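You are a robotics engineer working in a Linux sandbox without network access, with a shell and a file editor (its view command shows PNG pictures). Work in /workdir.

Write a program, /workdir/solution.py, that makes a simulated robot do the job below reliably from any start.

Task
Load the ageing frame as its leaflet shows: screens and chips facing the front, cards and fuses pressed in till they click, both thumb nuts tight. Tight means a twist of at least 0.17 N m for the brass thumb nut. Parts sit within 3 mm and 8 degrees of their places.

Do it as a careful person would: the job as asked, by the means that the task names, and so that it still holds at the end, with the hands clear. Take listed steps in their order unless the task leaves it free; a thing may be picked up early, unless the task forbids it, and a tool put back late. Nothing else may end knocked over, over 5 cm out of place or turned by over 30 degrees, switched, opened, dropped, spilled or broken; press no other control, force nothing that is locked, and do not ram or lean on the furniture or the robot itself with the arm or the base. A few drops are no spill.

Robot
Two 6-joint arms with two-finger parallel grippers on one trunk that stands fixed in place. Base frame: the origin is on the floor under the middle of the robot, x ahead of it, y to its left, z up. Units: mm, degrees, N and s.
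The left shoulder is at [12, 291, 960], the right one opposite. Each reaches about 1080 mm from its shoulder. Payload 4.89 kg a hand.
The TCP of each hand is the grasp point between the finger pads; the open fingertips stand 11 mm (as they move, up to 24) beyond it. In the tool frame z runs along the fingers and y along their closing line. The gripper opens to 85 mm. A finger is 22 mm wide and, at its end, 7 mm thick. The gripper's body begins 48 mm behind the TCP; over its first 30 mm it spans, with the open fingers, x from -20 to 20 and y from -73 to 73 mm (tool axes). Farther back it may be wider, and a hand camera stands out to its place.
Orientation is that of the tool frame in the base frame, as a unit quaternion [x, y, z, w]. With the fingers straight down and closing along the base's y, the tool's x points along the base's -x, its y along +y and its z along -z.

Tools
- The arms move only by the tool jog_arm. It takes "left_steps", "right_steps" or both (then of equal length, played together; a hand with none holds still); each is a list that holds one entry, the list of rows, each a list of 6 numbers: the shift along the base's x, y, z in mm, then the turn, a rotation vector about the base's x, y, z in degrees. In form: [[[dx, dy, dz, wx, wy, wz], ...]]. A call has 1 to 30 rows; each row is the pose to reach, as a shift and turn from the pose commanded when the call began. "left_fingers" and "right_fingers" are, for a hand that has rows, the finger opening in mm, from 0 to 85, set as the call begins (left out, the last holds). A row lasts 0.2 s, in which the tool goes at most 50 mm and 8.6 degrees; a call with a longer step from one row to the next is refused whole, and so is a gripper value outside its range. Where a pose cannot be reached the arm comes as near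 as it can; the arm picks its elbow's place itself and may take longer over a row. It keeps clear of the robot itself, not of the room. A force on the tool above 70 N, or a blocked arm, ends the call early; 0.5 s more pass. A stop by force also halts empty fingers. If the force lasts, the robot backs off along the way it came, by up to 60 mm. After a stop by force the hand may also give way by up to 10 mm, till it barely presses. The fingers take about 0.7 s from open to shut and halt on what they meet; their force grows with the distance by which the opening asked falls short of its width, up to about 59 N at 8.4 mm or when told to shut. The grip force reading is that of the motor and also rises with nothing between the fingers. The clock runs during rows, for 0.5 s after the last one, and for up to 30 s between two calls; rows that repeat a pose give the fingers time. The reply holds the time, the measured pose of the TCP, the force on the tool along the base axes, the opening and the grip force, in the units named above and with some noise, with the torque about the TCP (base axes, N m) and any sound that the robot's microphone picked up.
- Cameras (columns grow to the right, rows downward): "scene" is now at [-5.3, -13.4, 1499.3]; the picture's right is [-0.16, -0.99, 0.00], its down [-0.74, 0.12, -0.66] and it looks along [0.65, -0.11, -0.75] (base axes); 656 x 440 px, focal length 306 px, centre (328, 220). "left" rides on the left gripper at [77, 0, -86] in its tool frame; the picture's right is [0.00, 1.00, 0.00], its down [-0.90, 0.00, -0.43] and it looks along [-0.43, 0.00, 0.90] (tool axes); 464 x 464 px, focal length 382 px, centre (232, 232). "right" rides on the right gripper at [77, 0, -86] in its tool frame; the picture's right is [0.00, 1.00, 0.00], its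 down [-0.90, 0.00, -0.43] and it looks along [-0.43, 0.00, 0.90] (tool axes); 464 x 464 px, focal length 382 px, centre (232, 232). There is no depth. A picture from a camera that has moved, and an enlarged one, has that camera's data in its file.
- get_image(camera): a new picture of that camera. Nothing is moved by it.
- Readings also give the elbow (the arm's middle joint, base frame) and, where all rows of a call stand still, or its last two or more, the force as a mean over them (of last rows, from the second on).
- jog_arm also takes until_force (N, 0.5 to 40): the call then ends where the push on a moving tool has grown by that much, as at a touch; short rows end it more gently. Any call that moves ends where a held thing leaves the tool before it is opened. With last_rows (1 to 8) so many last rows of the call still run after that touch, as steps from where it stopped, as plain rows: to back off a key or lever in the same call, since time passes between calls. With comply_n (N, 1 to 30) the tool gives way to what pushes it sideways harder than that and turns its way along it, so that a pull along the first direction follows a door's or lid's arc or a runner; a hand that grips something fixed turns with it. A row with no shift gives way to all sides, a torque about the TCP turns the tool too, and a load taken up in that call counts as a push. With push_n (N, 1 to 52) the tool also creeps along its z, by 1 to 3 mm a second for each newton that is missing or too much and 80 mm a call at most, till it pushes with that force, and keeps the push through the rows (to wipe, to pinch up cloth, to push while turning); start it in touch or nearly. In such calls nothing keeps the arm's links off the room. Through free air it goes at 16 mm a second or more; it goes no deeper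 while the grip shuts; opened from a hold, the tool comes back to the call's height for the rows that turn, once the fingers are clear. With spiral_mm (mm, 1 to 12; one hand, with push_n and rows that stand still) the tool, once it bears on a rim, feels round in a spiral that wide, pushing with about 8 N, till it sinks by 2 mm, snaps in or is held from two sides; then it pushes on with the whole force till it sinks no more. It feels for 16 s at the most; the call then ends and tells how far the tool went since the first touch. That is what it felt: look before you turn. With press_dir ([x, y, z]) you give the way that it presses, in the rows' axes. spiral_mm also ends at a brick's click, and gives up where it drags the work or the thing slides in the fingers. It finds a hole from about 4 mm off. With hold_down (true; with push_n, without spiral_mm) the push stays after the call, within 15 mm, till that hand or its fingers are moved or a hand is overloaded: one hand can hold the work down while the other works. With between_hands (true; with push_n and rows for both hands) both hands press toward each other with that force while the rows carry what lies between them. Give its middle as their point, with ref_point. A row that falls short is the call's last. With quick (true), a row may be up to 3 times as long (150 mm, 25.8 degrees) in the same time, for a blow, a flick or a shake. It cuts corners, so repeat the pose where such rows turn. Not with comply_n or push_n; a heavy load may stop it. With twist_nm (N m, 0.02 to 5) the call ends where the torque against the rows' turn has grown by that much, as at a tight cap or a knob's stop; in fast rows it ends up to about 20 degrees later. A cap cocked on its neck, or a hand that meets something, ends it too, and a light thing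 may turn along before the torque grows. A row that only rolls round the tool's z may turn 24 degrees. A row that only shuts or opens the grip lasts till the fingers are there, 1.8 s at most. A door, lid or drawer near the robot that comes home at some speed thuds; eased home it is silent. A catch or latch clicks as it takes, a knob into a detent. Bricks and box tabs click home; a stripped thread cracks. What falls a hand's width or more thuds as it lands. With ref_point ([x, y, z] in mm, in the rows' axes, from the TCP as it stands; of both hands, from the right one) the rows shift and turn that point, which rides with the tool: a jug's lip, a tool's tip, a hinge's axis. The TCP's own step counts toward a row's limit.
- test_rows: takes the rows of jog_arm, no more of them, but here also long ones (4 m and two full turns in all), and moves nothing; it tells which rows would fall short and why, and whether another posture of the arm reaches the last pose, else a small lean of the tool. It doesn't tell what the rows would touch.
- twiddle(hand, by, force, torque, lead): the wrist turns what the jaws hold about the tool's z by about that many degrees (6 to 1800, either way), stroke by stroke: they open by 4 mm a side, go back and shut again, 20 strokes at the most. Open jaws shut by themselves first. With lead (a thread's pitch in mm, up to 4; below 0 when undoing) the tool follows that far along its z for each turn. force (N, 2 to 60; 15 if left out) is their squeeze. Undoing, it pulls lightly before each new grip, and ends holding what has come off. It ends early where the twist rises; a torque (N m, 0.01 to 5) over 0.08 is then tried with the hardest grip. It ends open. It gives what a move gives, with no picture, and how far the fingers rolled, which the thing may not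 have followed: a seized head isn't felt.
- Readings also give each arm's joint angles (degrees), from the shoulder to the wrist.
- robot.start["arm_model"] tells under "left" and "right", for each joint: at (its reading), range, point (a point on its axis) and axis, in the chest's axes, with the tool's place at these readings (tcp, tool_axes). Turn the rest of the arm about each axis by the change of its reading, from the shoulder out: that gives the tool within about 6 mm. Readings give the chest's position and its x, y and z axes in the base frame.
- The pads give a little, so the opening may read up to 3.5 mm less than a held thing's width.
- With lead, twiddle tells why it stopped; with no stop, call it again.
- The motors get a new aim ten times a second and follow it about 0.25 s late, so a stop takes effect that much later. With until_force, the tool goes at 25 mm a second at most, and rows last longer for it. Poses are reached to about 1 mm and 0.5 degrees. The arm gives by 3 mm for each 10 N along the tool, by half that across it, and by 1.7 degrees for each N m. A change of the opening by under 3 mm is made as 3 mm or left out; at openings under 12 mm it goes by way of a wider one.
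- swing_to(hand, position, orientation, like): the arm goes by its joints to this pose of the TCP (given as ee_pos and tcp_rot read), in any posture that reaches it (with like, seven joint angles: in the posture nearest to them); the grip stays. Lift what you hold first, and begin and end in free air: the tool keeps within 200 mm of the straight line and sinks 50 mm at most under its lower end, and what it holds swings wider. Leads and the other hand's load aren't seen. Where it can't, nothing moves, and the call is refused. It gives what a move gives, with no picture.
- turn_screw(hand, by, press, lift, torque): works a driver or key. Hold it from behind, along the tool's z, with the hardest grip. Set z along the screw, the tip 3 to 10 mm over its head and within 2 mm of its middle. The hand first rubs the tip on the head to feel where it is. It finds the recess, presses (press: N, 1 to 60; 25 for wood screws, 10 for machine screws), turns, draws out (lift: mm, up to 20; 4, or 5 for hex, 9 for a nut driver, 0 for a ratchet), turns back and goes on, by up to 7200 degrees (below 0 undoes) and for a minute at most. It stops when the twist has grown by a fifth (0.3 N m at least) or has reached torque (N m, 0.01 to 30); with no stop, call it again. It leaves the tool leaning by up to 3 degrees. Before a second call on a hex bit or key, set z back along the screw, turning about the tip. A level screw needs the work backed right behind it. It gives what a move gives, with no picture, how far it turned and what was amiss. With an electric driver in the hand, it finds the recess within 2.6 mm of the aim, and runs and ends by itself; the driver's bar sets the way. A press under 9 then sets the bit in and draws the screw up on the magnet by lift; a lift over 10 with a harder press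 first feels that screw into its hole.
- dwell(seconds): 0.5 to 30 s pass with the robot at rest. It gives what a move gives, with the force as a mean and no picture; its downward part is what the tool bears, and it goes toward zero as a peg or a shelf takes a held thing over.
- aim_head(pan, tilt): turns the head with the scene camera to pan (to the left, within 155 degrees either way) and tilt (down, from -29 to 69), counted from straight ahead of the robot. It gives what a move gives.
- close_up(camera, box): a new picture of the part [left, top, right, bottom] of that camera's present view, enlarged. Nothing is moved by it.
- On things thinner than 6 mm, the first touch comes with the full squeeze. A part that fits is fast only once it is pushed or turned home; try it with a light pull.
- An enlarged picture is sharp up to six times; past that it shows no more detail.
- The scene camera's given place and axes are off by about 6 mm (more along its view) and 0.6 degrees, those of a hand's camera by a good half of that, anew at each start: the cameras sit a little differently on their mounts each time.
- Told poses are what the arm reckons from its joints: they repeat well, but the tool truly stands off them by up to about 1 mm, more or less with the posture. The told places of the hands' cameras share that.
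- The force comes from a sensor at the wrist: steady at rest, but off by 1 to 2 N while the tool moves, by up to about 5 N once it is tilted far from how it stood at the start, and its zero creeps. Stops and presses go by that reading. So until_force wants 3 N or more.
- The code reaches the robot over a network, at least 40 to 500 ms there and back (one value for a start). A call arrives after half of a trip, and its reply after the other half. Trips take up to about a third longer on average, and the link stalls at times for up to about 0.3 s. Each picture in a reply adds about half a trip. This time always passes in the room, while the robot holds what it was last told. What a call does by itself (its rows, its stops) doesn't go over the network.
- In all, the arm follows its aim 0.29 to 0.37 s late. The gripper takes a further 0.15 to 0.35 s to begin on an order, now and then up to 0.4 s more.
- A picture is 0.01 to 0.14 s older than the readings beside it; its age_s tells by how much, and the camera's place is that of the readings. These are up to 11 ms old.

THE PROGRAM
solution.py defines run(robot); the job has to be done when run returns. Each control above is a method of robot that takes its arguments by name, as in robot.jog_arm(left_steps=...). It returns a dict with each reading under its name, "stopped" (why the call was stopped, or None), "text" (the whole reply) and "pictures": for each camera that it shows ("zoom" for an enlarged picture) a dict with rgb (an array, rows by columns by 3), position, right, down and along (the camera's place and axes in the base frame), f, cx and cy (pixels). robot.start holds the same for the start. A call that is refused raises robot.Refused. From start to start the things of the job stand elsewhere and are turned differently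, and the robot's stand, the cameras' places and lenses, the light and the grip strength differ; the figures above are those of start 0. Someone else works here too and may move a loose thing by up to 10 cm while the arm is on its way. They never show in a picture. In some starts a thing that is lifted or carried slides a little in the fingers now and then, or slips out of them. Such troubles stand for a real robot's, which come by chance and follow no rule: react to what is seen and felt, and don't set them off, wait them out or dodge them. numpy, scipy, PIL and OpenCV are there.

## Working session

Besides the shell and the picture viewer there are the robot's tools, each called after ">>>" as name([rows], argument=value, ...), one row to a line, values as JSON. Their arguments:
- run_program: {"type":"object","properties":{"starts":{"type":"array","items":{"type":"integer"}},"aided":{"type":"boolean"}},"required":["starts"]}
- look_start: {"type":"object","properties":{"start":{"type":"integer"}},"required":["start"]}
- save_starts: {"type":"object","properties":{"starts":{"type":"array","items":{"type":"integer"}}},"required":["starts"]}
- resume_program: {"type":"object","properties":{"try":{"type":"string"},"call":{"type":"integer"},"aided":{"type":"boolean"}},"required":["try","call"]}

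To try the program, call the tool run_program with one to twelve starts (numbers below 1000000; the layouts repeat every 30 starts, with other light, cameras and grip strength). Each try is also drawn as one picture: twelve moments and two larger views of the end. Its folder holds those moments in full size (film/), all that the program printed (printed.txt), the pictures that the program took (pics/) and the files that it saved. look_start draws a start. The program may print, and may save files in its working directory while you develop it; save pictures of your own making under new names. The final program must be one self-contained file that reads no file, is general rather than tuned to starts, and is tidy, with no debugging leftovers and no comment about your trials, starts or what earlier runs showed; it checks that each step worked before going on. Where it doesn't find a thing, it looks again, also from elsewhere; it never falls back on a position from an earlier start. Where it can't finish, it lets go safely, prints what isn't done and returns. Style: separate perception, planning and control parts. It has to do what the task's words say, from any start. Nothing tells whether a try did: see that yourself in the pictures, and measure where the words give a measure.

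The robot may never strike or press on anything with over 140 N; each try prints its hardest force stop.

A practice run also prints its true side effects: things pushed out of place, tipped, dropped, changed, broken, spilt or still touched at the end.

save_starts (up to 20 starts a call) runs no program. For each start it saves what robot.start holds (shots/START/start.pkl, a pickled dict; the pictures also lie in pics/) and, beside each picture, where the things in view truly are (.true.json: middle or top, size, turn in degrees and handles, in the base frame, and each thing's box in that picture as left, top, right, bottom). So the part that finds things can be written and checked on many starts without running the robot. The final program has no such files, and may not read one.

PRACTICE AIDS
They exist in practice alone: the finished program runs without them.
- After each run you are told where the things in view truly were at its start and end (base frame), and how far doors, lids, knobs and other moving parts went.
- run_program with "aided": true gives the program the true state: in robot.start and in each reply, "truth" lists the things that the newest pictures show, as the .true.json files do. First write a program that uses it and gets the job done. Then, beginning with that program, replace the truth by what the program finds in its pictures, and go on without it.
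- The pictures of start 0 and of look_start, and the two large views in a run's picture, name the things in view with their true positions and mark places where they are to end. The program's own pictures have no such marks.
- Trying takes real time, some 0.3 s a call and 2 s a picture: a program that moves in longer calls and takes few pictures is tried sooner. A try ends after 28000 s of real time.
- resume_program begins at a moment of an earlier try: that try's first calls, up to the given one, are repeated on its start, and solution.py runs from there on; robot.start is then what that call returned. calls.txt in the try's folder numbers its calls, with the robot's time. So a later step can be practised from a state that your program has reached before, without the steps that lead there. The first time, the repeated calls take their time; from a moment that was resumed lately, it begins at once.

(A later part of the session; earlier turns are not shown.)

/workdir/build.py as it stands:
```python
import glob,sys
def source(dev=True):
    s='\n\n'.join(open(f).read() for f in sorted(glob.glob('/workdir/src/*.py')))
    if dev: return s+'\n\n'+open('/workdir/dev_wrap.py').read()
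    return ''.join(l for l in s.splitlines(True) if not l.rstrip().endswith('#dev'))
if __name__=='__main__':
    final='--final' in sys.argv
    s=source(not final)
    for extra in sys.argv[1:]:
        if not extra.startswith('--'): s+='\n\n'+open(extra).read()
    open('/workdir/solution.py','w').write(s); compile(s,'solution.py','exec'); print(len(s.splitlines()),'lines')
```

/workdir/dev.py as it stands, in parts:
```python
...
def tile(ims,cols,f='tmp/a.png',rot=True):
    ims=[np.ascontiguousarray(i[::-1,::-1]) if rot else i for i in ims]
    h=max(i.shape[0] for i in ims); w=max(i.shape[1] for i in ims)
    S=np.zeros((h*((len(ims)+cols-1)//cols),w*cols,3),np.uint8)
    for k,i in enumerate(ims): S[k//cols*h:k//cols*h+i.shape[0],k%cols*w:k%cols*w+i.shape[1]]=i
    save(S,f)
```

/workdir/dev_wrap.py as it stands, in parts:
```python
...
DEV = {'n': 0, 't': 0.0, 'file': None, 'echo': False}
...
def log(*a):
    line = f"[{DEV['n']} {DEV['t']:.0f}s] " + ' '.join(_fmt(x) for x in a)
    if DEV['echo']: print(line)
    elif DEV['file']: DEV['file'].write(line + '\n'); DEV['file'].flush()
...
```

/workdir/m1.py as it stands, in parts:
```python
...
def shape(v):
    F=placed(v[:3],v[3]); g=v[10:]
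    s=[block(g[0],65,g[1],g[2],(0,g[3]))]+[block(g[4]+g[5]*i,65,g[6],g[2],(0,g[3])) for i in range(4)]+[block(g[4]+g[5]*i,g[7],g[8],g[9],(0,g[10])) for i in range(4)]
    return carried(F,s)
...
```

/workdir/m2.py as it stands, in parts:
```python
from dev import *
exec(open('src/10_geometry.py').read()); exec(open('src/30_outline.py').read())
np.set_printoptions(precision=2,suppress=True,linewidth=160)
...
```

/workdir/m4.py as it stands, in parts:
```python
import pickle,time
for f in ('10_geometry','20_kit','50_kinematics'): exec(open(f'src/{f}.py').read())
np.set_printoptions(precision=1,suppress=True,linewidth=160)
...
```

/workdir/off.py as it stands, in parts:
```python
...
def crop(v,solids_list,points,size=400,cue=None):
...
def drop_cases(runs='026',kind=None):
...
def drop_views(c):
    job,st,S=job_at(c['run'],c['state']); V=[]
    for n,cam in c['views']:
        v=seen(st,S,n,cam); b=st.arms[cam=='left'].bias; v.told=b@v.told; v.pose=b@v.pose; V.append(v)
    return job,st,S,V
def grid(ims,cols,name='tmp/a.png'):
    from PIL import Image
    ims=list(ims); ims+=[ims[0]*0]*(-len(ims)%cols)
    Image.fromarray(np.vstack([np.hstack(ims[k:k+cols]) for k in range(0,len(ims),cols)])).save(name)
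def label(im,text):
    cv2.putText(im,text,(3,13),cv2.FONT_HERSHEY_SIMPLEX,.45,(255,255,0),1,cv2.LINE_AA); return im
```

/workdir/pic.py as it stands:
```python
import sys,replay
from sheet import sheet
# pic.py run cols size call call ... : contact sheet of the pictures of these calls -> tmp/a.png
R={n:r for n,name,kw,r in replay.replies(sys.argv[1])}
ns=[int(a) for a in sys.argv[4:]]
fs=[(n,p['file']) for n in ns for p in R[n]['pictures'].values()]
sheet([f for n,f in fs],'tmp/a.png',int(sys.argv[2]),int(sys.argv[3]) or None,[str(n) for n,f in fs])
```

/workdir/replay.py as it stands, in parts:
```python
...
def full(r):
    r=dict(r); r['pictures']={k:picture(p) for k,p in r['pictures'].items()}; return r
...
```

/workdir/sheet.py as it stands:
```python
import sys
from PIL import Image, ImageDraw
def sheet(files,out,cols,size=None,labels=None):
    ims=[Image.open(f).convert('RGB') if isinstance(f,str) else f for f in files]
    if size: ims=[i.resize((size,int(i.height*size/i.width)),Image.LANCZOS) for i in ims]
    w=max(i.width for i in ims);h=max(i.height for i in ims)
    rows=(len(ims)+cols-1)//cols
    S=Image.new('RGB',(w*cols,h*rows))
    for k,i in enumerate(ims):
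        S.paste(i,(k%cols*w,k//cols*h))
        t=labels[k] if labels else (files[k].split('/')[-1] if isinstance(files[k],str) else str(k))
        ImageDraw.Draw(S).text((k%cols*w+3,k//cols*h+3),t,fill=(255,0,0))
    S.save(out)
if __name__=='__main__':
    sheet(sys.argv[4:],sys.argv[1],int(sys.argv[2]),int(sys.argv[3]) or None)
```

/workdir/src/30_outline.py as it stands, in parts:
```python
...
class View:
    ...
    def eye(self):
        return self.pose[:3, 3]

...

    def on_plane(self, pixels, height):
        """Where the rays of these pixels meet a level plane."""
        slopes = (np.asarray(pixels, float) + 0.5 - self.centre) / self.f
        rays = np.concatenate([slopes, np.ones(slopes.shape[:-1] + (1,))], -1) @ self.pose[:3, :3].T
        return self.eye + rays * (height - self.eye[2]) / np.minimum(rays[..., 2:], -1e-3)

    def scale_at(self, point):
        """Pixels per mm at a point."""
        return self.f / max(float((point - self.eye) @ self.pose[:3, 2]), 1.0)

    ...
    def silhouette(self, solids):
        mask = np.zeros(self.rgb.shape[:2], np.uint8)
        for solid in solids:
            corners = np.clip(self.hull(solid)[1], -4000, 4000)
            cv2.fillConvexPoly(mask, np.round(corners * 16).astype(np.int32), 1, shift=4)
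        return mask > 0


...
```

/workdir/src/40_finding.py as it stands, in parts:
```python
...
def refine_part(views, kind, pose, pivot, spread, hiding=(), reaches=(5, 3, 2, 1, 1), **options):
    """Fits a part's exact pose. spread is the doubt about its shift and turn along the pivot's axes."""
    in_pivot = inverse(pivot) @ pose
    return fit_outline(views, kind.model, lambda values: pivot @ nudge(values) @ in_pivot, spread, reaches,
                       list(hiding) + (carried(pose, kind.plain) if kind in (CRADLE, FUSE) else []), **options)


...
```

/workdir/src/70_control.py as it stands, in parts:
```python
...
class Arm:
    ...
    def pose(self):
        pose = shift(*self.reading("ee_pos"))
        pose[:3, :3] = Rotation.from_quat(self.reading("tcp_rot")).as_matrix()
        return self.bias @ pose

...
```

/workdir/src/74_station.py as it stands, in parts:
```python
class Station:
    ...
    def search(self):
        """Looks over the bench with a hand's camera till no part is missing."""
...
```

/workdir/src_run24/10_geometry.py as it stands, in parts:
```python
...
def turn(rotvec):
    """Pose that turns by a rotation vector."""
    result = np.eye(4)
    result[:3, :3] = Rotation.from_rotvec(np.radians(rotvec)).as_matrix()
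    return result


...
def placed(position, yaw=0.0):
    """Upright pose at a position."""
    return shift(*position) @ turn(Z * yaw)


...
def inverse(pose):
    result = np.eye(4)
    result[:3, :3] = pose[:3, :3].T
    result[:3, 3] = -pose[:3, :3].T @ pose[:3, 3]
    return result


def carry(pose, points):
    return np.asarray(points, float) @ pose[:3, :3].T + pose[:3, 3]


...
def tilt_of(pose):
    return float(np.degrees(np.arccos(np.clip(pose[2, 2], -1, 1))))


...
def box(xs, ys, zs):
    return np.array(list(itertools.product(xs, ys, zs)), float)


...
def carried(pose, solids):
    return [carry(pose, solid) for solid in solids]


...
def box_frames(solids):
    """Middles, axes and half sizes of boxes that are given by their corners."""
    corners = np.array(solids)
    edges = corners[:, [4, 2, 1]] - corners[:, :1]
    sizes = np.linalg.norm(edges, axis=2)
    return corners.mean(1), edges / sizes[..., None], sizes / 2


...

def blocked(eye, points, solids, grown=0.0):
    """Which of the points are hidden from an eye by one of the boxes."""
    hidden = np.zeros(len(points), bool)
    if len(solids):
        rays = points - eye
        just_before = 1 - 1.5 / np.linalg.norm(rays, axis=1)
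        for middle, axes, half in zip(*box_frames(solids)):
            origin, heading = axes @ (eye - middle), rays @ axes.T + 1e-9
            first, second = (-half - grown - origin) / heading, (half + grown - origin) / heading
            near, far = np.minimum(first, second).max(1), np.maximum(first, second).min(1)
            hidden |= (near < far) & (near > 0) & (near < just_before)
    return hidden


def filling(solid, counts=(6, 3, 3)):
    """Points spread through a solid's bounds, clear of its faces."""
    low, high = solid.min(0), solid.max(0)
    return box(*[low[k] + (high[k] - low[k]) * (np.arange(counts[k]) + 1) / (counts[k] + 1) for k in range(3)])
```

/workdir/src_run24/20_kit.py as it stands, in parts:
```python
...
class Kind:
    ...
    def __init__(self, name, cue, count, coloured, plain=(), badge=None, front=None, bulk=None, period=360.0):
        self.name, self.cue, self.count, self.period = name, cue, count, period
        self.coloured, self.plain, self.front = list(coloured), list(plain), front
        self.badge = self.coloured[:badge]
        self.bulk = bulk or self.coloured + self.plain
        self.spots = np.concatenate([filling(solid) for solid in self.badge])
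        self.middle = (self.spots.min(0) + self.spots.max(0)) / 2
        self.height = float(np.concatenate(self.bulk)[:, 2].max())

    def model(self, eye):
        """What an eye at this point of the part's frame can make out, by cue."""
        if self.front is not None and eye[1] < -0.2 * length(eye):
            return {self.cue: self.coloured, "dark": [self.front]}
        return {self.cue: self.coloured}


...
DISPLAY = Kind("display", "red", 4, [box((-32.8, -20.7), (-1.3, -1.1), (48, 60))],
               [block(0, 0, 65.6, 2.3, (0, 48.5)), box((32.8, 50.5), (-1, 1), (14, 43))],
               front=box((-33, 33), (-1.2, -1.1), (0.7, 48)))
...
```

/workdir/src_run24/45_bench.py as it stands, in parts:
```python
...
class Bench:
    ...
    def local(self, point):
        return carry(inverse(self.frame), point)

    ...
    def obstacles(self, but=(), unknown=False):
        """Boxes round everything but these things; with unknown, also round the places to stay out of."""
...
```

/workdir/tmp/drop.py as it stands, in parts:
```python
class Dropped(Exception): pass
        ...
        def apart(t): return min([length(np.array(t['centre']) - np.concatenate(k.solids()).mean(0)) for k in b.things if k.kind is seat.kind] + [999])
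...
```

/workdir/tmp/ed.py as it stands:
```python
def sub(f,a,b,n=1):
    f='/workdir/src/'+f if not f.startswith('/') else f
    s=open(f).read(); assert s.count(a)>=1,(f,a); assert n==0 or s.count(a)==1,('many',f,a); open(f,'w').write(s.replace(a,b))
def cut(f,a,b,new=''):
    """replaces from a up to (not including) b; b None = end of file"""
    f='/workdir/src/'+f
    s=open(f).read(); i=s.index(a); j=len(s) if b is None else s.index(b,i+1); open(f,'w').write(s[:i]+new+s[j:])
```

```bash
cd /workdir && cp -r src src_run26 && cat tmp/t23.py; cat > tmp/t24.py <<'E'
exec(open('off.py').read())
ims=[]
for c in drop_cases('026','card'):
    job,st,S,V=drop_views(c); t=c['truth']
    print(c['run'],c['kind'].name,{k:v for k,v in t.items() if k in('centre','yaw','tilt','size','foot_top_z')},st.bench.local(t['centre']),len(V))
    if c['run'] in('026:38','026:39','026:33'):
        for v in V[:4]: ims.append(label(crop(v,[],np.array(t['centre'])+30*np.r_[np.eye(3),-np.eye(3)],360),c['run']))
print(t)
grid(ims,4)
E
python3 tmp/t24.py
```

```text
exec(open('off.py').read())
ims=[]
for c in drop_cases(sys.argv[1],sys.argv[2]):
    t=c['truth']; job,st,S,V=drop_views(c)
    print(c['run'],c['kind'].name,st.bench.local(t['centre']).round(),t['tilt'],t['yaw'],len(V),'loss',(st.bench.local(c['loss'])).round())
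    if t['tilt']>5 and V:
        for v in (V[0],V[len(V)//2]):
            r=38 if c['kind'] is not CRADLE else 50
            ims.append(label(crop(v,[],np.array(t['centre'])+r*np.r_[np.eye(3),-np.eye(3)]*(1,1,0),250),f"{c['run']} t{t['tilt']}"))
grid(ims,6)
026:31 green driver card {'centre': [909.0, -262.0, 766.0], 'size': [34.0, 8.0, 44.0], 'yaw': -45.0, 'tilt': 5, 'foot_top_z': [744.0, 788.0]} [213.22  54.89  -1.03] 4
026:32 green driver card {'centre': [991.0, -251.0, 766.0], 'size': [34.0, 8.0, 44.0], 'yaw': -45.0, 'tilt': 3, 'foot_top_z': [744.0, 788.0]} [213.52 119.93  -2.01] 4
026:36 green driver card {'centre': [812.0, -288.0, 766.0], 'size': [34.0, 8.0, 44.0], 'yaw': -45.0, 'tilt': 3, 'foot_top_z': [744.0, 788.0]} [212.73  17.54  -1.71] 4
026:38 blue pattern card {'centre': [1002.0, -210.0, 743.0], 'size': [52.0, 8.0, 44.0], 'yaw': -144.0, 'tilt': 85, 'foot_top_z': [737.0, 749.0]} [291.76 107.56 -24.73] 4
026:39 green driver card {'centre': [911.0, -166.0, 749.0], 'size': [34.0, 8.0, 44.0], 'yaw': 140.0, 'tilt': 102, 'foot_top_z': [740.0, 757.0]} [ 96.86 124.05 -18.23] 4
026:40 green driver card {'centre': [909.0, -262.0, 766.0], 'size': [34.0, 8.0, 44.0], 'yaw': -45.0, 'tilt': 5, 'foot_top_z': [744.0, 788.0]} [213.31  54.94  -1.93] 4
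026:41 green driver card {'centre': [848.0, -394.0, 766.0], 'size': [34.0, 8.0, 44.0], 'yaw': -45.0, 'tilt': 3, 'foot_top_z': [744.0, 788.0]} [213.29  18.78  -1.82] 4
{'name': 'green driver card', 'centre': [848.0, -394.0, 766.0], 'size': [34.0, 8.0, 44.0], 'yaw': -45.0, 'tilt': 3, 'foot_top_z': [744.0, 788.0]}
```

View /workdir/tmp/a.png

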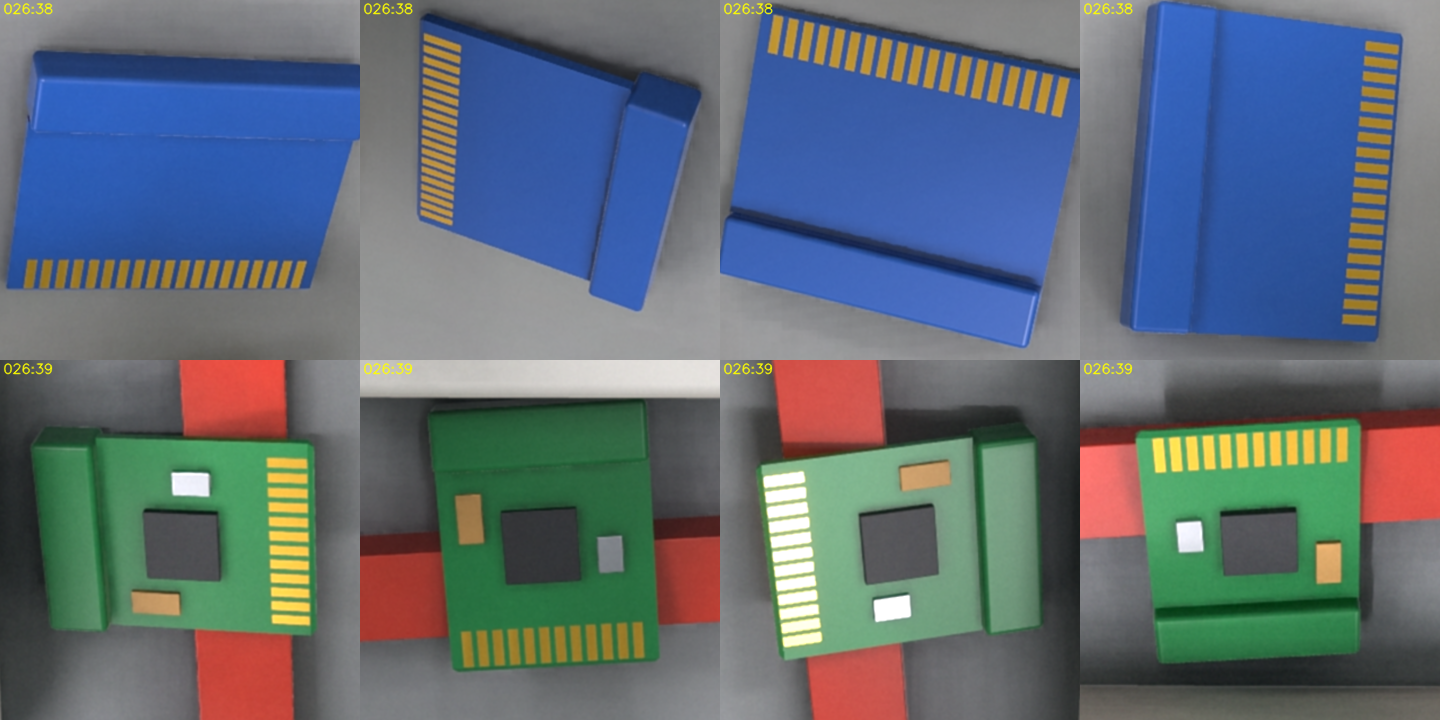

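```bash
cd /workdir && cat > tmp/t24.py <<'E'
exec(open('off.py').read())
ims=[]
for c in drop_cases('026','display'):
    job,st,S,V=drop_views(c); t=c['truth']
    print(c['run'],c['kind'].name,{k:v for k,v in t.items() if k in('yaw','tilt','size','foot_top_z')},st.bench.local(t['centre']),len(V))
    for v in V[:4:2]: ims.append(label(crop(v,[],np.array(t['centre'])+38*np.r_[np.eye(3),-np.eye(3)]*(1,1,0),300),c['run']))
grid(ims,6)
E
python3 tmp/t24.py
```

```text
026:31 display {'size': [84.0, 60.0, 2.0], 'yaw': -44.0, 'tilt': 11, 'foot_top_z': [766.0, 788.0]} [ 15.18 -38.35   9.97] 4
026:32 display {'size': [84.0, 60.0, 2.0], 'yaw': -39.0, 'tilt': 19, 'foot_top_z': [739.0, 764.0]} [-230.67  -21.12  -16.01] 4
026:33 display {'size': [84.0, 60.0, 2.0], 'yaw': -42.0, 'tilt': 122, 'foot_top_z': [744.0, 796.0]} [-209.64 -113.94    2.47] 4
026:34 display {'size': [84.0, 60.0, 2.0], 'yaw': -53.0, 'tilt': 44, 'foot_top_z': [730.0, 784.0]} [-100.29 -105.57  -11.22] 4
026:36 display {'size': [84.0, 60.0, 2.0], 'yaw': -135.0, 'tilt': 140, 'foot_top_z': [733.0, 800.0]} [-163.47  -71.47   -1.71] 4
026:37 display {'size': [84.0, 60.0, 2.0], 'yaw': -56.0, 'tilt': 9, 'foot_top_z': [766.0, 784.0]} [-90.04 -63.21   7.49] 4
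026:38 display {'size': [84.0, 60.0, 2.0], 'yaw': -44.0, 'tilt': 169, 'foot_top_z': [768.0, 782.0]} [-54.62   5.37   7.27] 4
026:39 display {'size': [84.0, 60.0, 2.0], 'yaw': -18.0, 'tilt': 0, 'foot_top_z': [768.0, 770.0]} [-60.15 -47.04   1.77] 4
026:40 display {'size': [84.0, 60.0, 2.0], 'yaw': -71.0, 'tilt': 22, 'foot_top_z': [740.0, 764.0]} [-193.96  -27.21  -15.93] 4
026:41 display {'size': [84.0, 60.0, 2.0], 'yaw': -50.0, 'tilt': 0, 'foot_top_z': [754.0, 756.0]} [-232.13  -42.48  -12.82] 4
```

View /workdir/tmp/a.png

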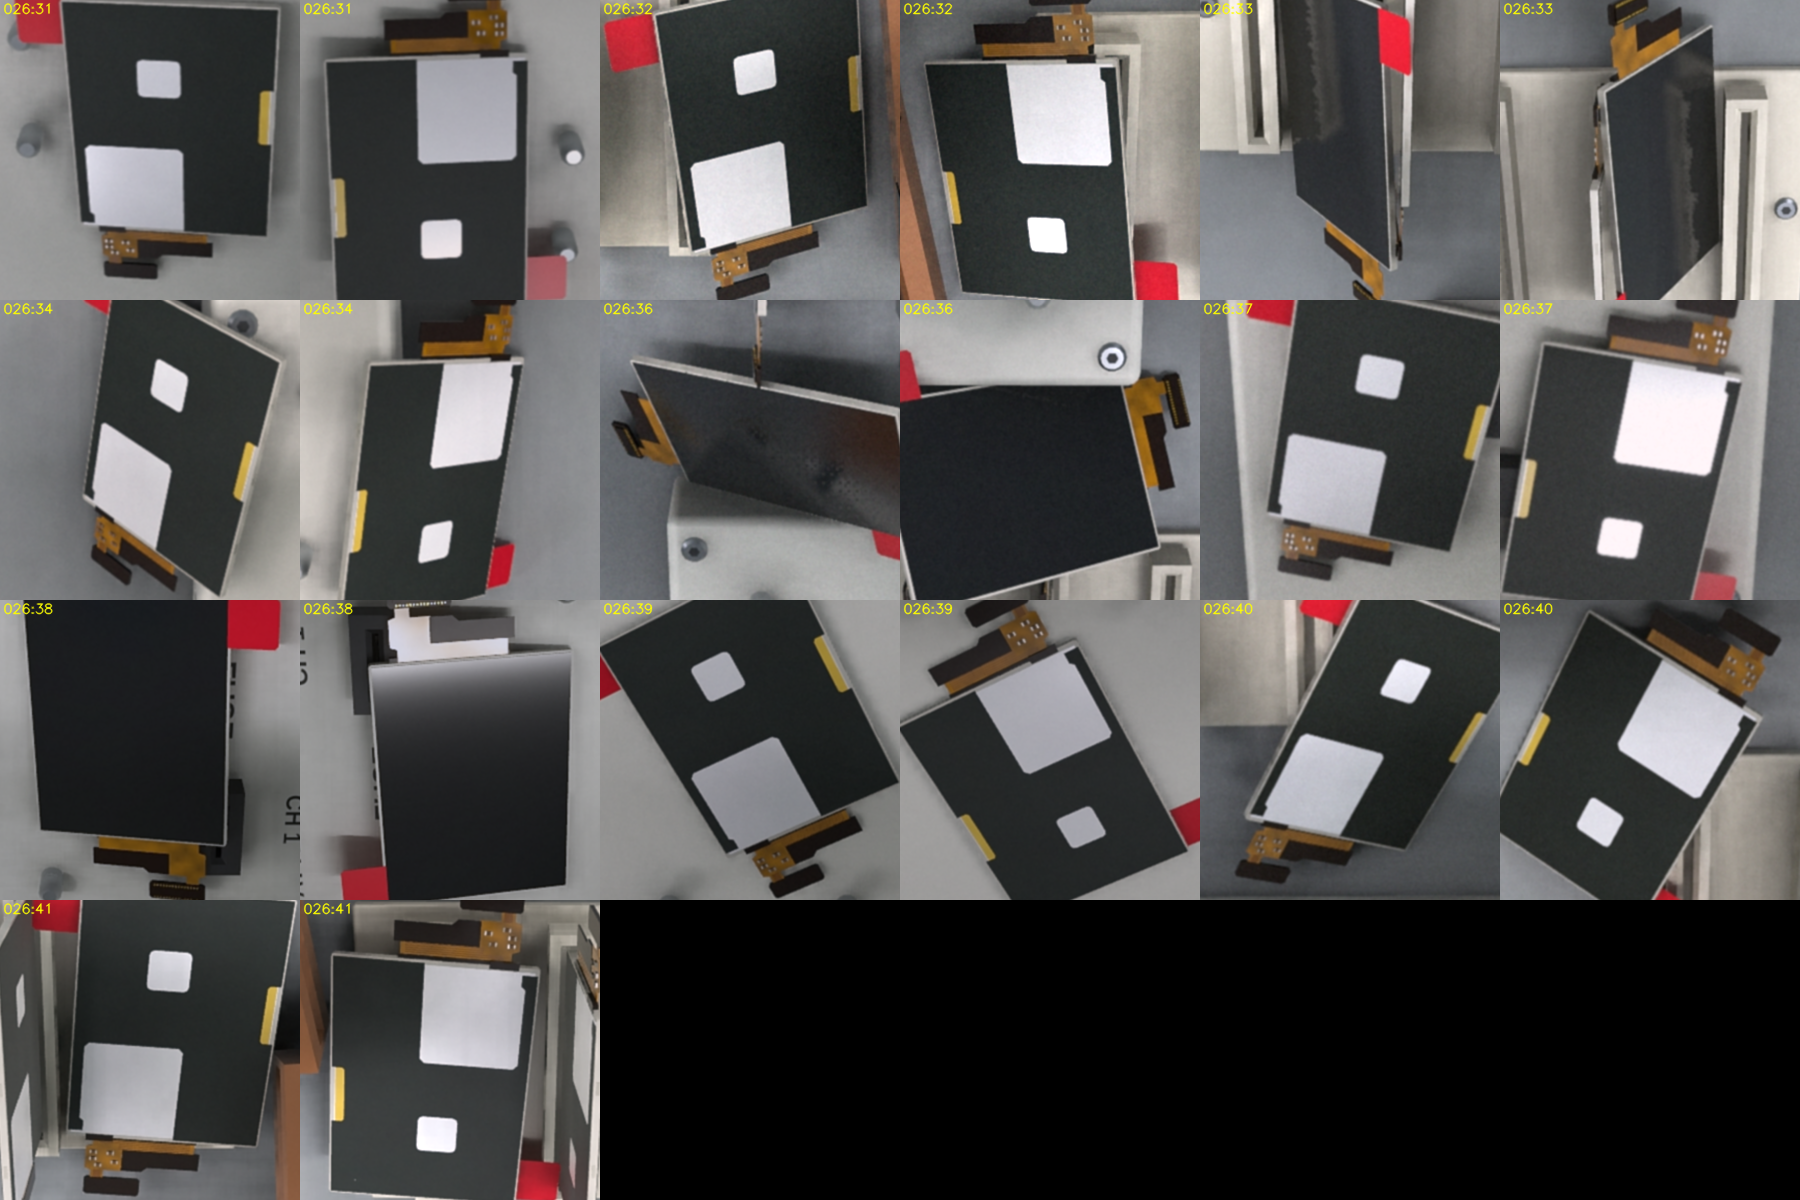

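```bash
cd /workdir && grep -n "MOVE\|in hand\|inspect" runs/025_start2/log.txt | cut -c1-110 | sed -n '1,4p;40,52p'; python3 - <<'E'
import re,glob,collections,numpy as np
D=collections.defaultdict(list)
for f in glob.glob('/workdir/runs/02[15]_start*/log.txt'):
    for l in open(f):
        m=re.search(r'\] inspect (.*?) (\d) \[.*\] ([\d.]+) ([\d.]+)$',l)
        if m: D[m[1]+m[2]].append(float(m[3]))
for k,v in sorted(D.items()): print(k,len(v),np.sort(v)[:12],np.percentile(v,[10,25,50]))
E
```

```text
84:[51 94s] MOVE pattern card seat right ((0, 0, 39), 0, 0, 4.50) 0.62 from [211.31  86.22 -23.97   2.35   0.0
86:[53 99s] inspect blue pattern card 0 [212.25  86.85 -23.96   2.91   0.09  -0.12] moved [ 1.11 -0.22  0.01  
102:[64 120s] in hand [-0.03 -0.    0.02 -0.33 -0.1  -0.04  0.09  0.01 -0.24  0.04] 0.92 123.00 truth ()
121:[74 141s] MOVE driver card 1 seat right ((0, 0, 39), 0, 0, 4.50) 0.42 from [211.33  18.   -23.98   2.05   
512:[313 654s] MOVE fuse 4 seat right ((0, 0, 14), 180, 0, 4) 0.23 from [ 200.71  -36.88  -23.56    0.03   -0.
514:[315 659s] inspect fuse 0 [200.03 -36.97 -23.56  -0.03   0.24 179.81] moved [-0.55  0.42 -0.   -0.    0.  
526:[324 674s] in hand [-0.13 -0.   -0.1  -0.   -0.02  0.   -0.   -0.02 -0.01  0.02] 1.00 16.00 truth (([ 0.8 
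550:[337 701s] MOVE clamp bar seat right ((0, 0, 1), 0, 0, 5) 0.28 from [ 11.77 137.19 -28.01  -0.01   0.03   
552:[339 704s] inspect clamp bar 0 [ 10.83 136.36 -28.01  -0.01   0.04   3.7 ] moved [-1.25  0.08  0.01  0.   
564:[348 721s] in hand [-1.54 -0.    1.23  0.02  0.25 -0.11  0.07  0.   -0.22  0.  ] 0.99 67.00 truth (([-0.3 
577:[355 735s] in hand [ 0.02 -0.   -0.02 -0.04  0.04 -0.01  0.18  0.    0.12  0.08] 1.00 65.00 truth (([-1.2 
583:[359 745s] MOVE thumb nut 1 seat right ((0, 0, 4.50), 0, 0, 5) 0.06 from [  37.65 -143.36  -28.      0.   
585:[361 749s] inspect thumb nut 0 [  38.14 -142.79  -27.99   -0.     -0.     44.32] moved [ 0.75  0.06  0.01 
601:[372 769s] in hand [-0.01  0.   -0.03 -0.02 -0.01 -0.01 -0.11 -0.   -0.03  0.04] 0.99 115.00 truth ()
623:[385 951s] MOVE thumb nut 2 seat right ((0, 0, 4.50), 0, 0, 5) 0.03 from [ 157.67 -154.81  -28.      0.   
625:[387 956s] inspect thumb nut 0 [ 159.06 -153.86  -27.99   -0.     -0.     44.61] moved [ 1.66 -0.32  0.02 
641:[398 975s] in hand [ 0.62 -0.   -0.43  0.05 -1.67 -0.01  0.03 -0.   -0.06 -0.08] 0.86 119.00 truth ()
blue pattern card0 25 [0.86 0.96 0.97 0.98 0.98 0.98 0.98 0.99 0.99 0.99 0.99 0.99] [0.974 0.98  0.99 ]
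clamp bar0 17 [0.68 0.89 0.91 0.93 0.94 0.95 0.96 0.99 1.   1.   1.   1.  ] [0.902 0.94  1.   ]
cradle0 73 [0.67 0.7  0.74 0.75 0.79 0.96 0.96 0.99 0.99 0.99 0.99 0.99] [0.99 1.   1.  ]
display0 88 [0.5  0.84 0.84 0.85 0.85 0.86 0.87 0.87 0.87 0.88 0.88 0.88] [0.877 0.89  0.9  ]
fuse0 175 [0. 0. 0. 0. 0. 0. 0. 0. 0. 0. 0. 0.] [0.188 0.97  1.   ]
fuse1 54 [0.73 0.74 0.88 0.96 0.96 0.97 0.97 0.97 0.97 0.97 0.97 0.98] [0.97 0.98 1.  ]
fuse2 37 [0.63 0.81 0.82 0.88 0.89 0.98 0.98 0.98 0.99 0.99 0.99 0.99] [0.886 0.99  1.   ]
green driver card0 99 [0.91 0.94 0.97 0.97 0.97 0.97 0.98 0.98 0.99 0.99 0.99 0.99] [0.99 1.   1.  ]
thumb nut0 36 [0.   0.96 0.98 0.98 0.98 0.98 0.98 0.98 0.98 0.98 0.98 0.99] [0.98 0.98 0.99]
```

```bash
cd /workdir && python3 pic.py 25:2 4 360 53 63 64 361 371 372 347 348
```

```text
(no output)
```

View /workdir/tmp/a.png

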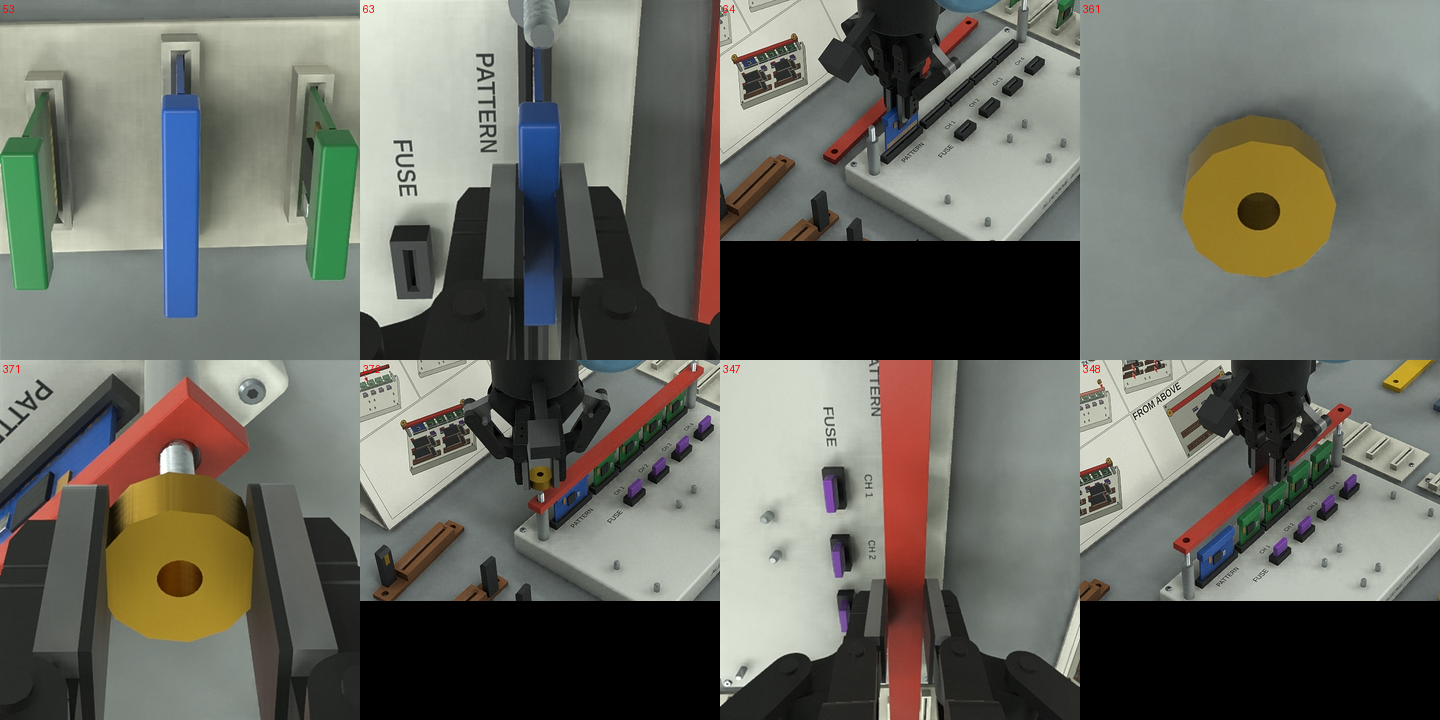

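```bash
cd /workdir && cat tmp/ed.py && cat > tmp/e1.py <<'E'
exec(open('/workdir/tmp/ed.py').read())
cut('10_geometry','def blocked(eye','def filling(','''def first_hits(eye, rays, solids, grown=0.0):
    """How far along each ray, as a multiple of it, the first of the boxes stands."""
    hits = np.full(len(rays), np.inf)
    for middle, axes, half in zip(*box_frames(solids)) if len(solids) else ():
        origin, heading = axes @ (eye - middle), rays @ axes.T + 1e-9
        first, second = (-half - grown - origin) / heading, (half + grown - origin) / heading
        near, far = np.minimum(first, second).max(1), np.maximum(first, second).min(1)
        hits = np.where((near < far) & (near > 0), np.minimum(hits, near), hits)
    return hits


def blocked(eye, points, solids, grown=0.0):
    """Which of the points are hidden from an eye by one of the boxes."""
    return first_hits(eye, points - eye, solids, grown) < 1 - 1.5 / np.linalg.norm(points - eye, axis=1)


''')
E
python3 tmp/e1.py; tail -25 src/10_geometry.py
```

```text
def sub(f,a,b,n=1):
    f='/workdir/src/'+f if not f.startswith('/') else f
    s=open(f).read(); assert s.count(a)>=1,(f,a); assert n==0 or s.count(a)==1,('many',f,a); open(f,'w').write(s.replace(a,b))
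def cut(f,a,b,new=''):
    """replaces from a up to (not including) b; b None = end of file"""
    f='/workdir/src/'+f
    s=open(f).read(); i=s.index(a); j=len(s) if b is None else s.index(b,i+1); open(f,'w').write(s[:i]+new+s[j:])
    axes = np.concatenate([axes_a, axes_b, np.where(sizes > 0.05, crossed / np.maximum(sizes, 0.05), Z)], 1)
    gaps = np.abs(axes @ (middle_a - middle_b)[..., None])
    for box_axes, half in ((axes_a, half_a), (axes_b, half_b)):
        gaps -= np.abs(axes @ box_axes.transpose(0, 2, 1)) @ half[..., None]
    return float(min(gaps.max(1).min(), enough))


def blocked(eye, points, solids, grown=0.0):
    """Which of the points are hidden from an eye by one of the boxes."""
    hidden = np.zeros(len(points), bool)
    if len(solids):
        rays = points - eye
        just_before = 1 - 1.5 / np.linalg.norm(rays, axis=1)
        for middle, axes, half in zip(*box_frames(solids)):
            origin, heading = axes @ (eye - middle), rays @ axes.T + 1e-9
            first, second = (-half - grown - origin) / heading, (half + grown - origin) / heading
            near, far = np.minimum(first, second).max(1), np.maximum(first, second).min(1)
            hidden |= (near < far) & (near > 0) & (near < just_before)
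    return hidden


def filling(solid, counts=(6, 3, 3)):
    """Points spread through a solid's bounds, clear of its faces."""
    low, high = solid.min(0), solid.max(0)
    return box(*[low[k] + (high[k] - low[k]) * (np.arange(counts[k]) + 1) / (counts[k] + 1) for k in range(3)])Traceback (most recent call last):
  File "/workdir/tmp/e1.py", line 2, in <module>
    cut('10_geometry','def blocked(eye','def filling(','''def first_hits(eye, rays, solids, grown=0.0):
    ~~~^^^^^^^^^^^^^^^^^^^^^^^^^^^^^^^^^^^^^^^^^^^^^^^^^^^^^^^^^^^^^^^^^^^^^^^^^^^^^^^^^^^^^^^^^^^^^^^^
        """How far along each ray, as a multiple of it, the first of the boxes stands."""
        ^^^^^^^^^^^^^^^^^^^^^^^^^^^^^^^^^^^^^^^^^^^^^^^^^^^^^^^^^^^^^^^^^^^^^^^^^^^^^^^^^
    ...<13 lines>...
    
    
    ''')
    ^^^^
  File "<string>", line 7, in cut
FileNotFoundError: [Errno 2] No such file or directory: '/workdir/src/10_geometry'
```

```bash
cd /workdir && sed -i "s/f='\/workdir\/src\/'+f if not f.startswith('\/') else f/f='\/workdir\/src\/'+f+('' if f.endswith('.py') else '.py') if not f.startswith('\/') else f/; s/    f='\/workdir\/src\/'+f$/    f='\/workdir\/src\/'+f+('' if f.endswith('.py') else '.py')/" tmp/ed.py && python3 tmp/e1.py && cat >> src/10_geometry.py <<'E'


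def skin(solids, count):
    """About so many points on the outside of the solids' bounds, with their outward normals times their areas."""
    bounds = [(solid.min(0), np.ptp(solid, axis=0)) for solid in solids]
    spacing = np.sqrt(sum(2 * size @ np.roll(size, 1) for _, size in bounds) / count)
    points, areas = [], []
    for (low, size), axis, side in itertools.product(bounds, range(3), (0, 1)):
        counts = np.maximum(np.round(size / spacing), 1)
        marks = [[side] if k == axis else (np.arange(counts[k]) + 0.5) / counts[k] for k in range(3)]
        face, normal = low + size * box(*marks), np.eye(3)[axis] * (2 * side - 1)
        area = np.prod(np.delete(size / counts, axis))
        for point in face if area > 0.1 * spacing ** 2 else ():
            if not any(np.all(np.abs(point + 0.1 * normal - other - span / 2) < span / 2) for other, span in bounds):
                points.append(point)
                areas.append(normal * area)
    return np.array(points), np.array(areas)
E
cat > src/42_fallen.py <<'E'
class Overlap:
    """Rates many poses of a part at once, by how much of its colour in some pictures they cover, and how little else."""

    CELL = 3

    def __init__(self, views, kind, spot, hiding, known):
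        self.kind, self.spot, self.views = kind, spot, views
        self.evidence, self.depths = [], []
        for view in views:
            taken = view.silhouette(known)
            masks = {kind.cue: np.where(taken, -0.3, np.clip(4 * view.cue(kind.cue) - 1.6, -1, 1))}
            if kind is DISPLAY:
                dark = view.cue("dark")
                masks["dark"] = 0.1 * np.clip((dark - np.percentile(dark, 93) + 0.35) / 0.15, -1, 1)
            self.evidence.append({cue: self.shrunk(mask) for cue, mask in masks.items()})
            rows, columns = (np.indices(self.shrunk(taken).shape) + 0.5) * self.CELL - 0.5
            rays = view.rays(np.column_stack([columns.ravel(), rows.ravel()]))
            self.depths.append(first_hits(view.eye, rays, view.blind + hiding).reshape(rows.shape).astype(np.float32))

    def shrunk(self, image):
        return cv2.resize(image.astype(np.float32), None, fx=1 / self.CELL, fy=1 / self.CELL, interpolation=cv2.INTER_AREA)

    def lookup(self, number, cue, local, blur):
        """The evidence at points that are given in a view's own frame; a little below 0 where they are hidden."""
        view = self.views[number]
        pixels = ((view.centre + view.f * local[..., :2] / local[..., 2:]) / self.CELL - 0.5).astype(np.float32)
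        image = cv2.GaussianBlur(self.evidence[number][cue], (0, 0), blur * view.scale_at(self.spot) / self.CELL)
        hidden = local[..., 2] > cv2.remap(self.depths[number], pixels, None, cv2.INTER_NEAREST) + 1.5
        return np.where(hidden, -0.1 * image.max(), cv2.remap(image, pixels, None, cv2.INTER_LINEAR))

    def centre(self, radius):
        """The point round the spot where the pictures agree best on the part's colour."""
        steps = np.linspace(-radius, radius, 31)
        points = self.spot + box(steps, steps, steps)
        scores = sum(self.lookup(k, self.kind.cue, carry(inverse(view.pose), points).reshape(31, -1, 3), self.kind.size / 5)
                     for k, view in enumerate(self.views)).ravel()
        return points[np.argmax(scores - 0.01 * np.linalg.norm(points - self.spot, axis=1))]

    def scores(self, attitudes, places, blur):
        """The rating for each attitude, with the middle of the part's colour at each place."""
        total = 0.0
        for (number, view), (cue, (points, areas)) in itertools.product(enumerate(self.views), self.kind.skins.items()):
            turned = (attitudes.transpose(0, 2, 1) @ view.pose[:3, :3]).astype(np.float32)
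            local = (points - self.kind.centre).astype(np.float32) @ turned + carry(inverse(view.pose), places)[:, None]
            shown = -np.sum(areas.astype(np.float32) @ turned * local, 2) / np.linalg.norm(local, axis=2)
            total = total + np.sum(np.maximum(shown, 0) * self.lookup(number, cue, local, blur), 1)
        return total


def unlike(attitudes, scores, count, angle):
    """Indices of the best attitudes that lie at least an angle apart."""
    scores, chosen = scores.copy(), []
    while len(chosen) < count and scores.max() > -np.inf:
        chosen.append(int(scores.argmax()))
        scores[np.einsum("nij,ij->n", attitudes, attitudes[chosen[-1]]) > 1 + 2 * np.cos(np.radians(angle))] = -np.inf
    return chosen


def likely_poses(views, kind, spot, hiding, known):
    """Rough poses, in any attitude, of a part that lies near a spot; the likeliest first."""
    overlap, chance = Overlap(views, kind, spot, hiding, known), np.random.default_rng(0)
    attitudes = Rotation.random(3000, chance).as_matrix()
    places = np.tile(overlap.centre(30.0), (len(attitudes), 1))
    scores = overlap.scores(attitudes, places, kind.size / 12)
    for count, doubt in zip(np.repeat((40, 20, 12), 5), np.geomspace(1.0, 0.08, 15)):
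        kept = unlike(attitudes, scores, count, 20.0 * doubt + 5)
        steps = chance.normal(0, doubt, (len(kept), 50, 6)) * (np.arange(50) > 0)[:, None]
        turns = Rotation.from_rotvec(steps[..., 3:].reshape(-1, 3) * 9, degrees=True).as_matrix()
        attitudes = turns @ np.repeat(attitudes[kept], 50, axis=0)
        places = (places[kept, None] + steps[..., :3] * kind.size / 10).reshape(-1, 3)
        scores = overlap.scores(attitudes, places, max(doubt * kind.size / 16, 0.4))
    poses = []
    for k in unlike(attitudes, scores, 6, 15.0):
        poses.append(np.eye(4))
        poses[-1][:3] = np.column_stack([attitudes[k], places[k] - attitudes[k] @ kind.centre])
        DEV['scores'] = scores[unlike(attitudes, scores, 6, 15.0)]  #dev
    return poses
E
cat > tmp/e1.py <<'E'
exec(open('/workdir/tmp/ed.py').read())
sub('30_outline','''    def on_plane(self, pixels, height):
        """Where the rays of these pixels meet a level plane."""
        slopes = (np.asarray(pixels, float) + 0.5 - self.centre) / self.f
        rays = np.concatenate([slopes, np.ones(slopes.shape[:-1] + (1,))], -1) @ self.pose[:3, :3].T
''','''    def rays(self, pixels):
        slopes = (np.asarray(pixels, float) + 0.5 - self.centre) / self.f
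        return np.concatenate([slopes, np.ones(slopes.shape[:-1] + (1,))], -1) @ self.pose[:3, :3].T

    def on_plane(self, pixels, height):
        """Where the rays of these pixels meet a level plane."""
        rays = self.rays(pixels)
''')
sub('20_kit','''        self.height = float(np.concatenate(self.bulk)[:, 2].max())
''','''        self.height = float(np.concatenate(self.bulk)[:, 2].max())
        self.skins = {cue: skin(self.coloured, 50 if front is not None else 110)}
        if front is not None:
            self.skins["dark"] = skin(self.plain[:1], 80)
        points, areas = self.skins[cue]
        self.centre = np.average(points, axis=0, weights=np.linalg.norm(areas, axis=1))
        self.size = float(np.sqrt(np.linalg.norm(areas, axis=1).sum() / 2))
''')
E
python3 tmp/e1.py; cat > tmp/t25.py <<'E'
exec(open('off.py').read())
import time
ims=[]
for c in drop_cases(sys.argv[1],sys.argv[2]):
    job,st,S,V=drop_views(c); t=c['truth']; k=c['kind']; b=st.bench
    if len(V)<2: continue
    V=V[:int(sys.argv[3])]
    known=[s for x in b.things if x.kind.cue==k.cue for s in carried(x.pose,x.kind.coloured)]
    hid=b.obstacles(); spot=c['spot']
    if k is DISPLAY:
        v=V[0]; m=(v.cue('red')>.5)&~ndimage.binary_dilation(v.silhouette(known),iterations=4); lab,n=ndimage.label(m)
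        if n: j=np.argmax(np.bincount(lab.ravel())[1:])+1; spot=v.on_plane(np.argwhere(lab==j).mean(0)[::-1],t['centre'][2])
    t0=time.time(); P=likely_poses(V,k,spot,hid,known); t1=time.time()-t0
    fits=[refine_part(V,k,p,placed(carry(p,k.centre)),(3,3,3,8,8,8),hid,(3,2,1,1)) for p in P]
    f=max(fits,key=lambda f:f.merit); pts=np.concatenate(k.bulk); mid=carry(f.pose,(pts.min(0)+pts.max(0))/2)
    print(c['run'],k.name,'off',(mid-t['centre']).round(1),'tilt',round(tilt_of(f.pose@turn(X*90*(k is DISPLAY)))),t['tilt'],'sup %.2f'%f.support,'merits',np.round([x.merit for x in fits]),DEV['scores'].round(),'%.1f %.1f'%(t1,time.time()-t0))
    for v in V[:2]: ims.append(label(crop(v,[(carried(f.pose,k.bulk),(0,255,255))],carry(f.pose,pts),250),c['run']))
grid(ims,8)
E
python3 tmp/t25.py 026 display 3;
```

```text
026:31 display off [ 0.  -0.7 -1.3] tilt 167 11 sup 0.79 merits [54. 50. 49.] [826. 799. 781.] 2.7 2.9
026:32 display off [ 0.7 -0.1 -0.3] tilt 162 19 sup 0.96 merits [80. 71. 41. 25. 71.] [764. 689. 668. 661. 625.] 3.0 3.4
026:33 display off [ 0.2 -0.4 -1.4] tilt 58 122 sup 0.81 merits [205.  52. 199.] [760. 582. 564.] 2.9 3.5
026:34 display off [-3.  -4.3  1.9] tilt 124 44 sup 0.94 merits [ 51.  43.  42. -14.] [654. 568. 556. 522.] 3.3 3.7
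026:36 display off [ 0.6 -0.3 -1.2] tilt 40 140 sup 0.92 merits [298. 189. 295.] [1024.  943.  917.] 2.9 3.7
026:37 display off [-1.2 -1.7  0.2] tilt 157 9 sup 0.91 merits [  59.   58.   44. -114.] [849. 831. 770. 709.] 3.0 3.4
026:38 display off [ 0.9 -0.2 -1.8] tilt 11 169 sup 0.86 merits [284. 283.] [1071. 1030.] 3.0 3.5
026:39 display off [ 0.4 -0.4 -0.7] tilt 179 0 sup 0.85 merits [  49.   63.   25. -124.   27.] [854. 775. 679. 662. 648.] 3.4 4.2
026:40 display off [-0.8  0.4 -2.3] tilt 154 22 sup 0.90 merits [62. 62. 44. 57.  8.] [738. 634. 617. 587. 578.] 3.3 3.7
026:41 display off [-0.6 -0.9 -1. ] tilt 176 0 sup 0.90 merits [34. 27. 19. 32. 25.] [644. 635. 615. 605. 595.] 2.7 3.1
```

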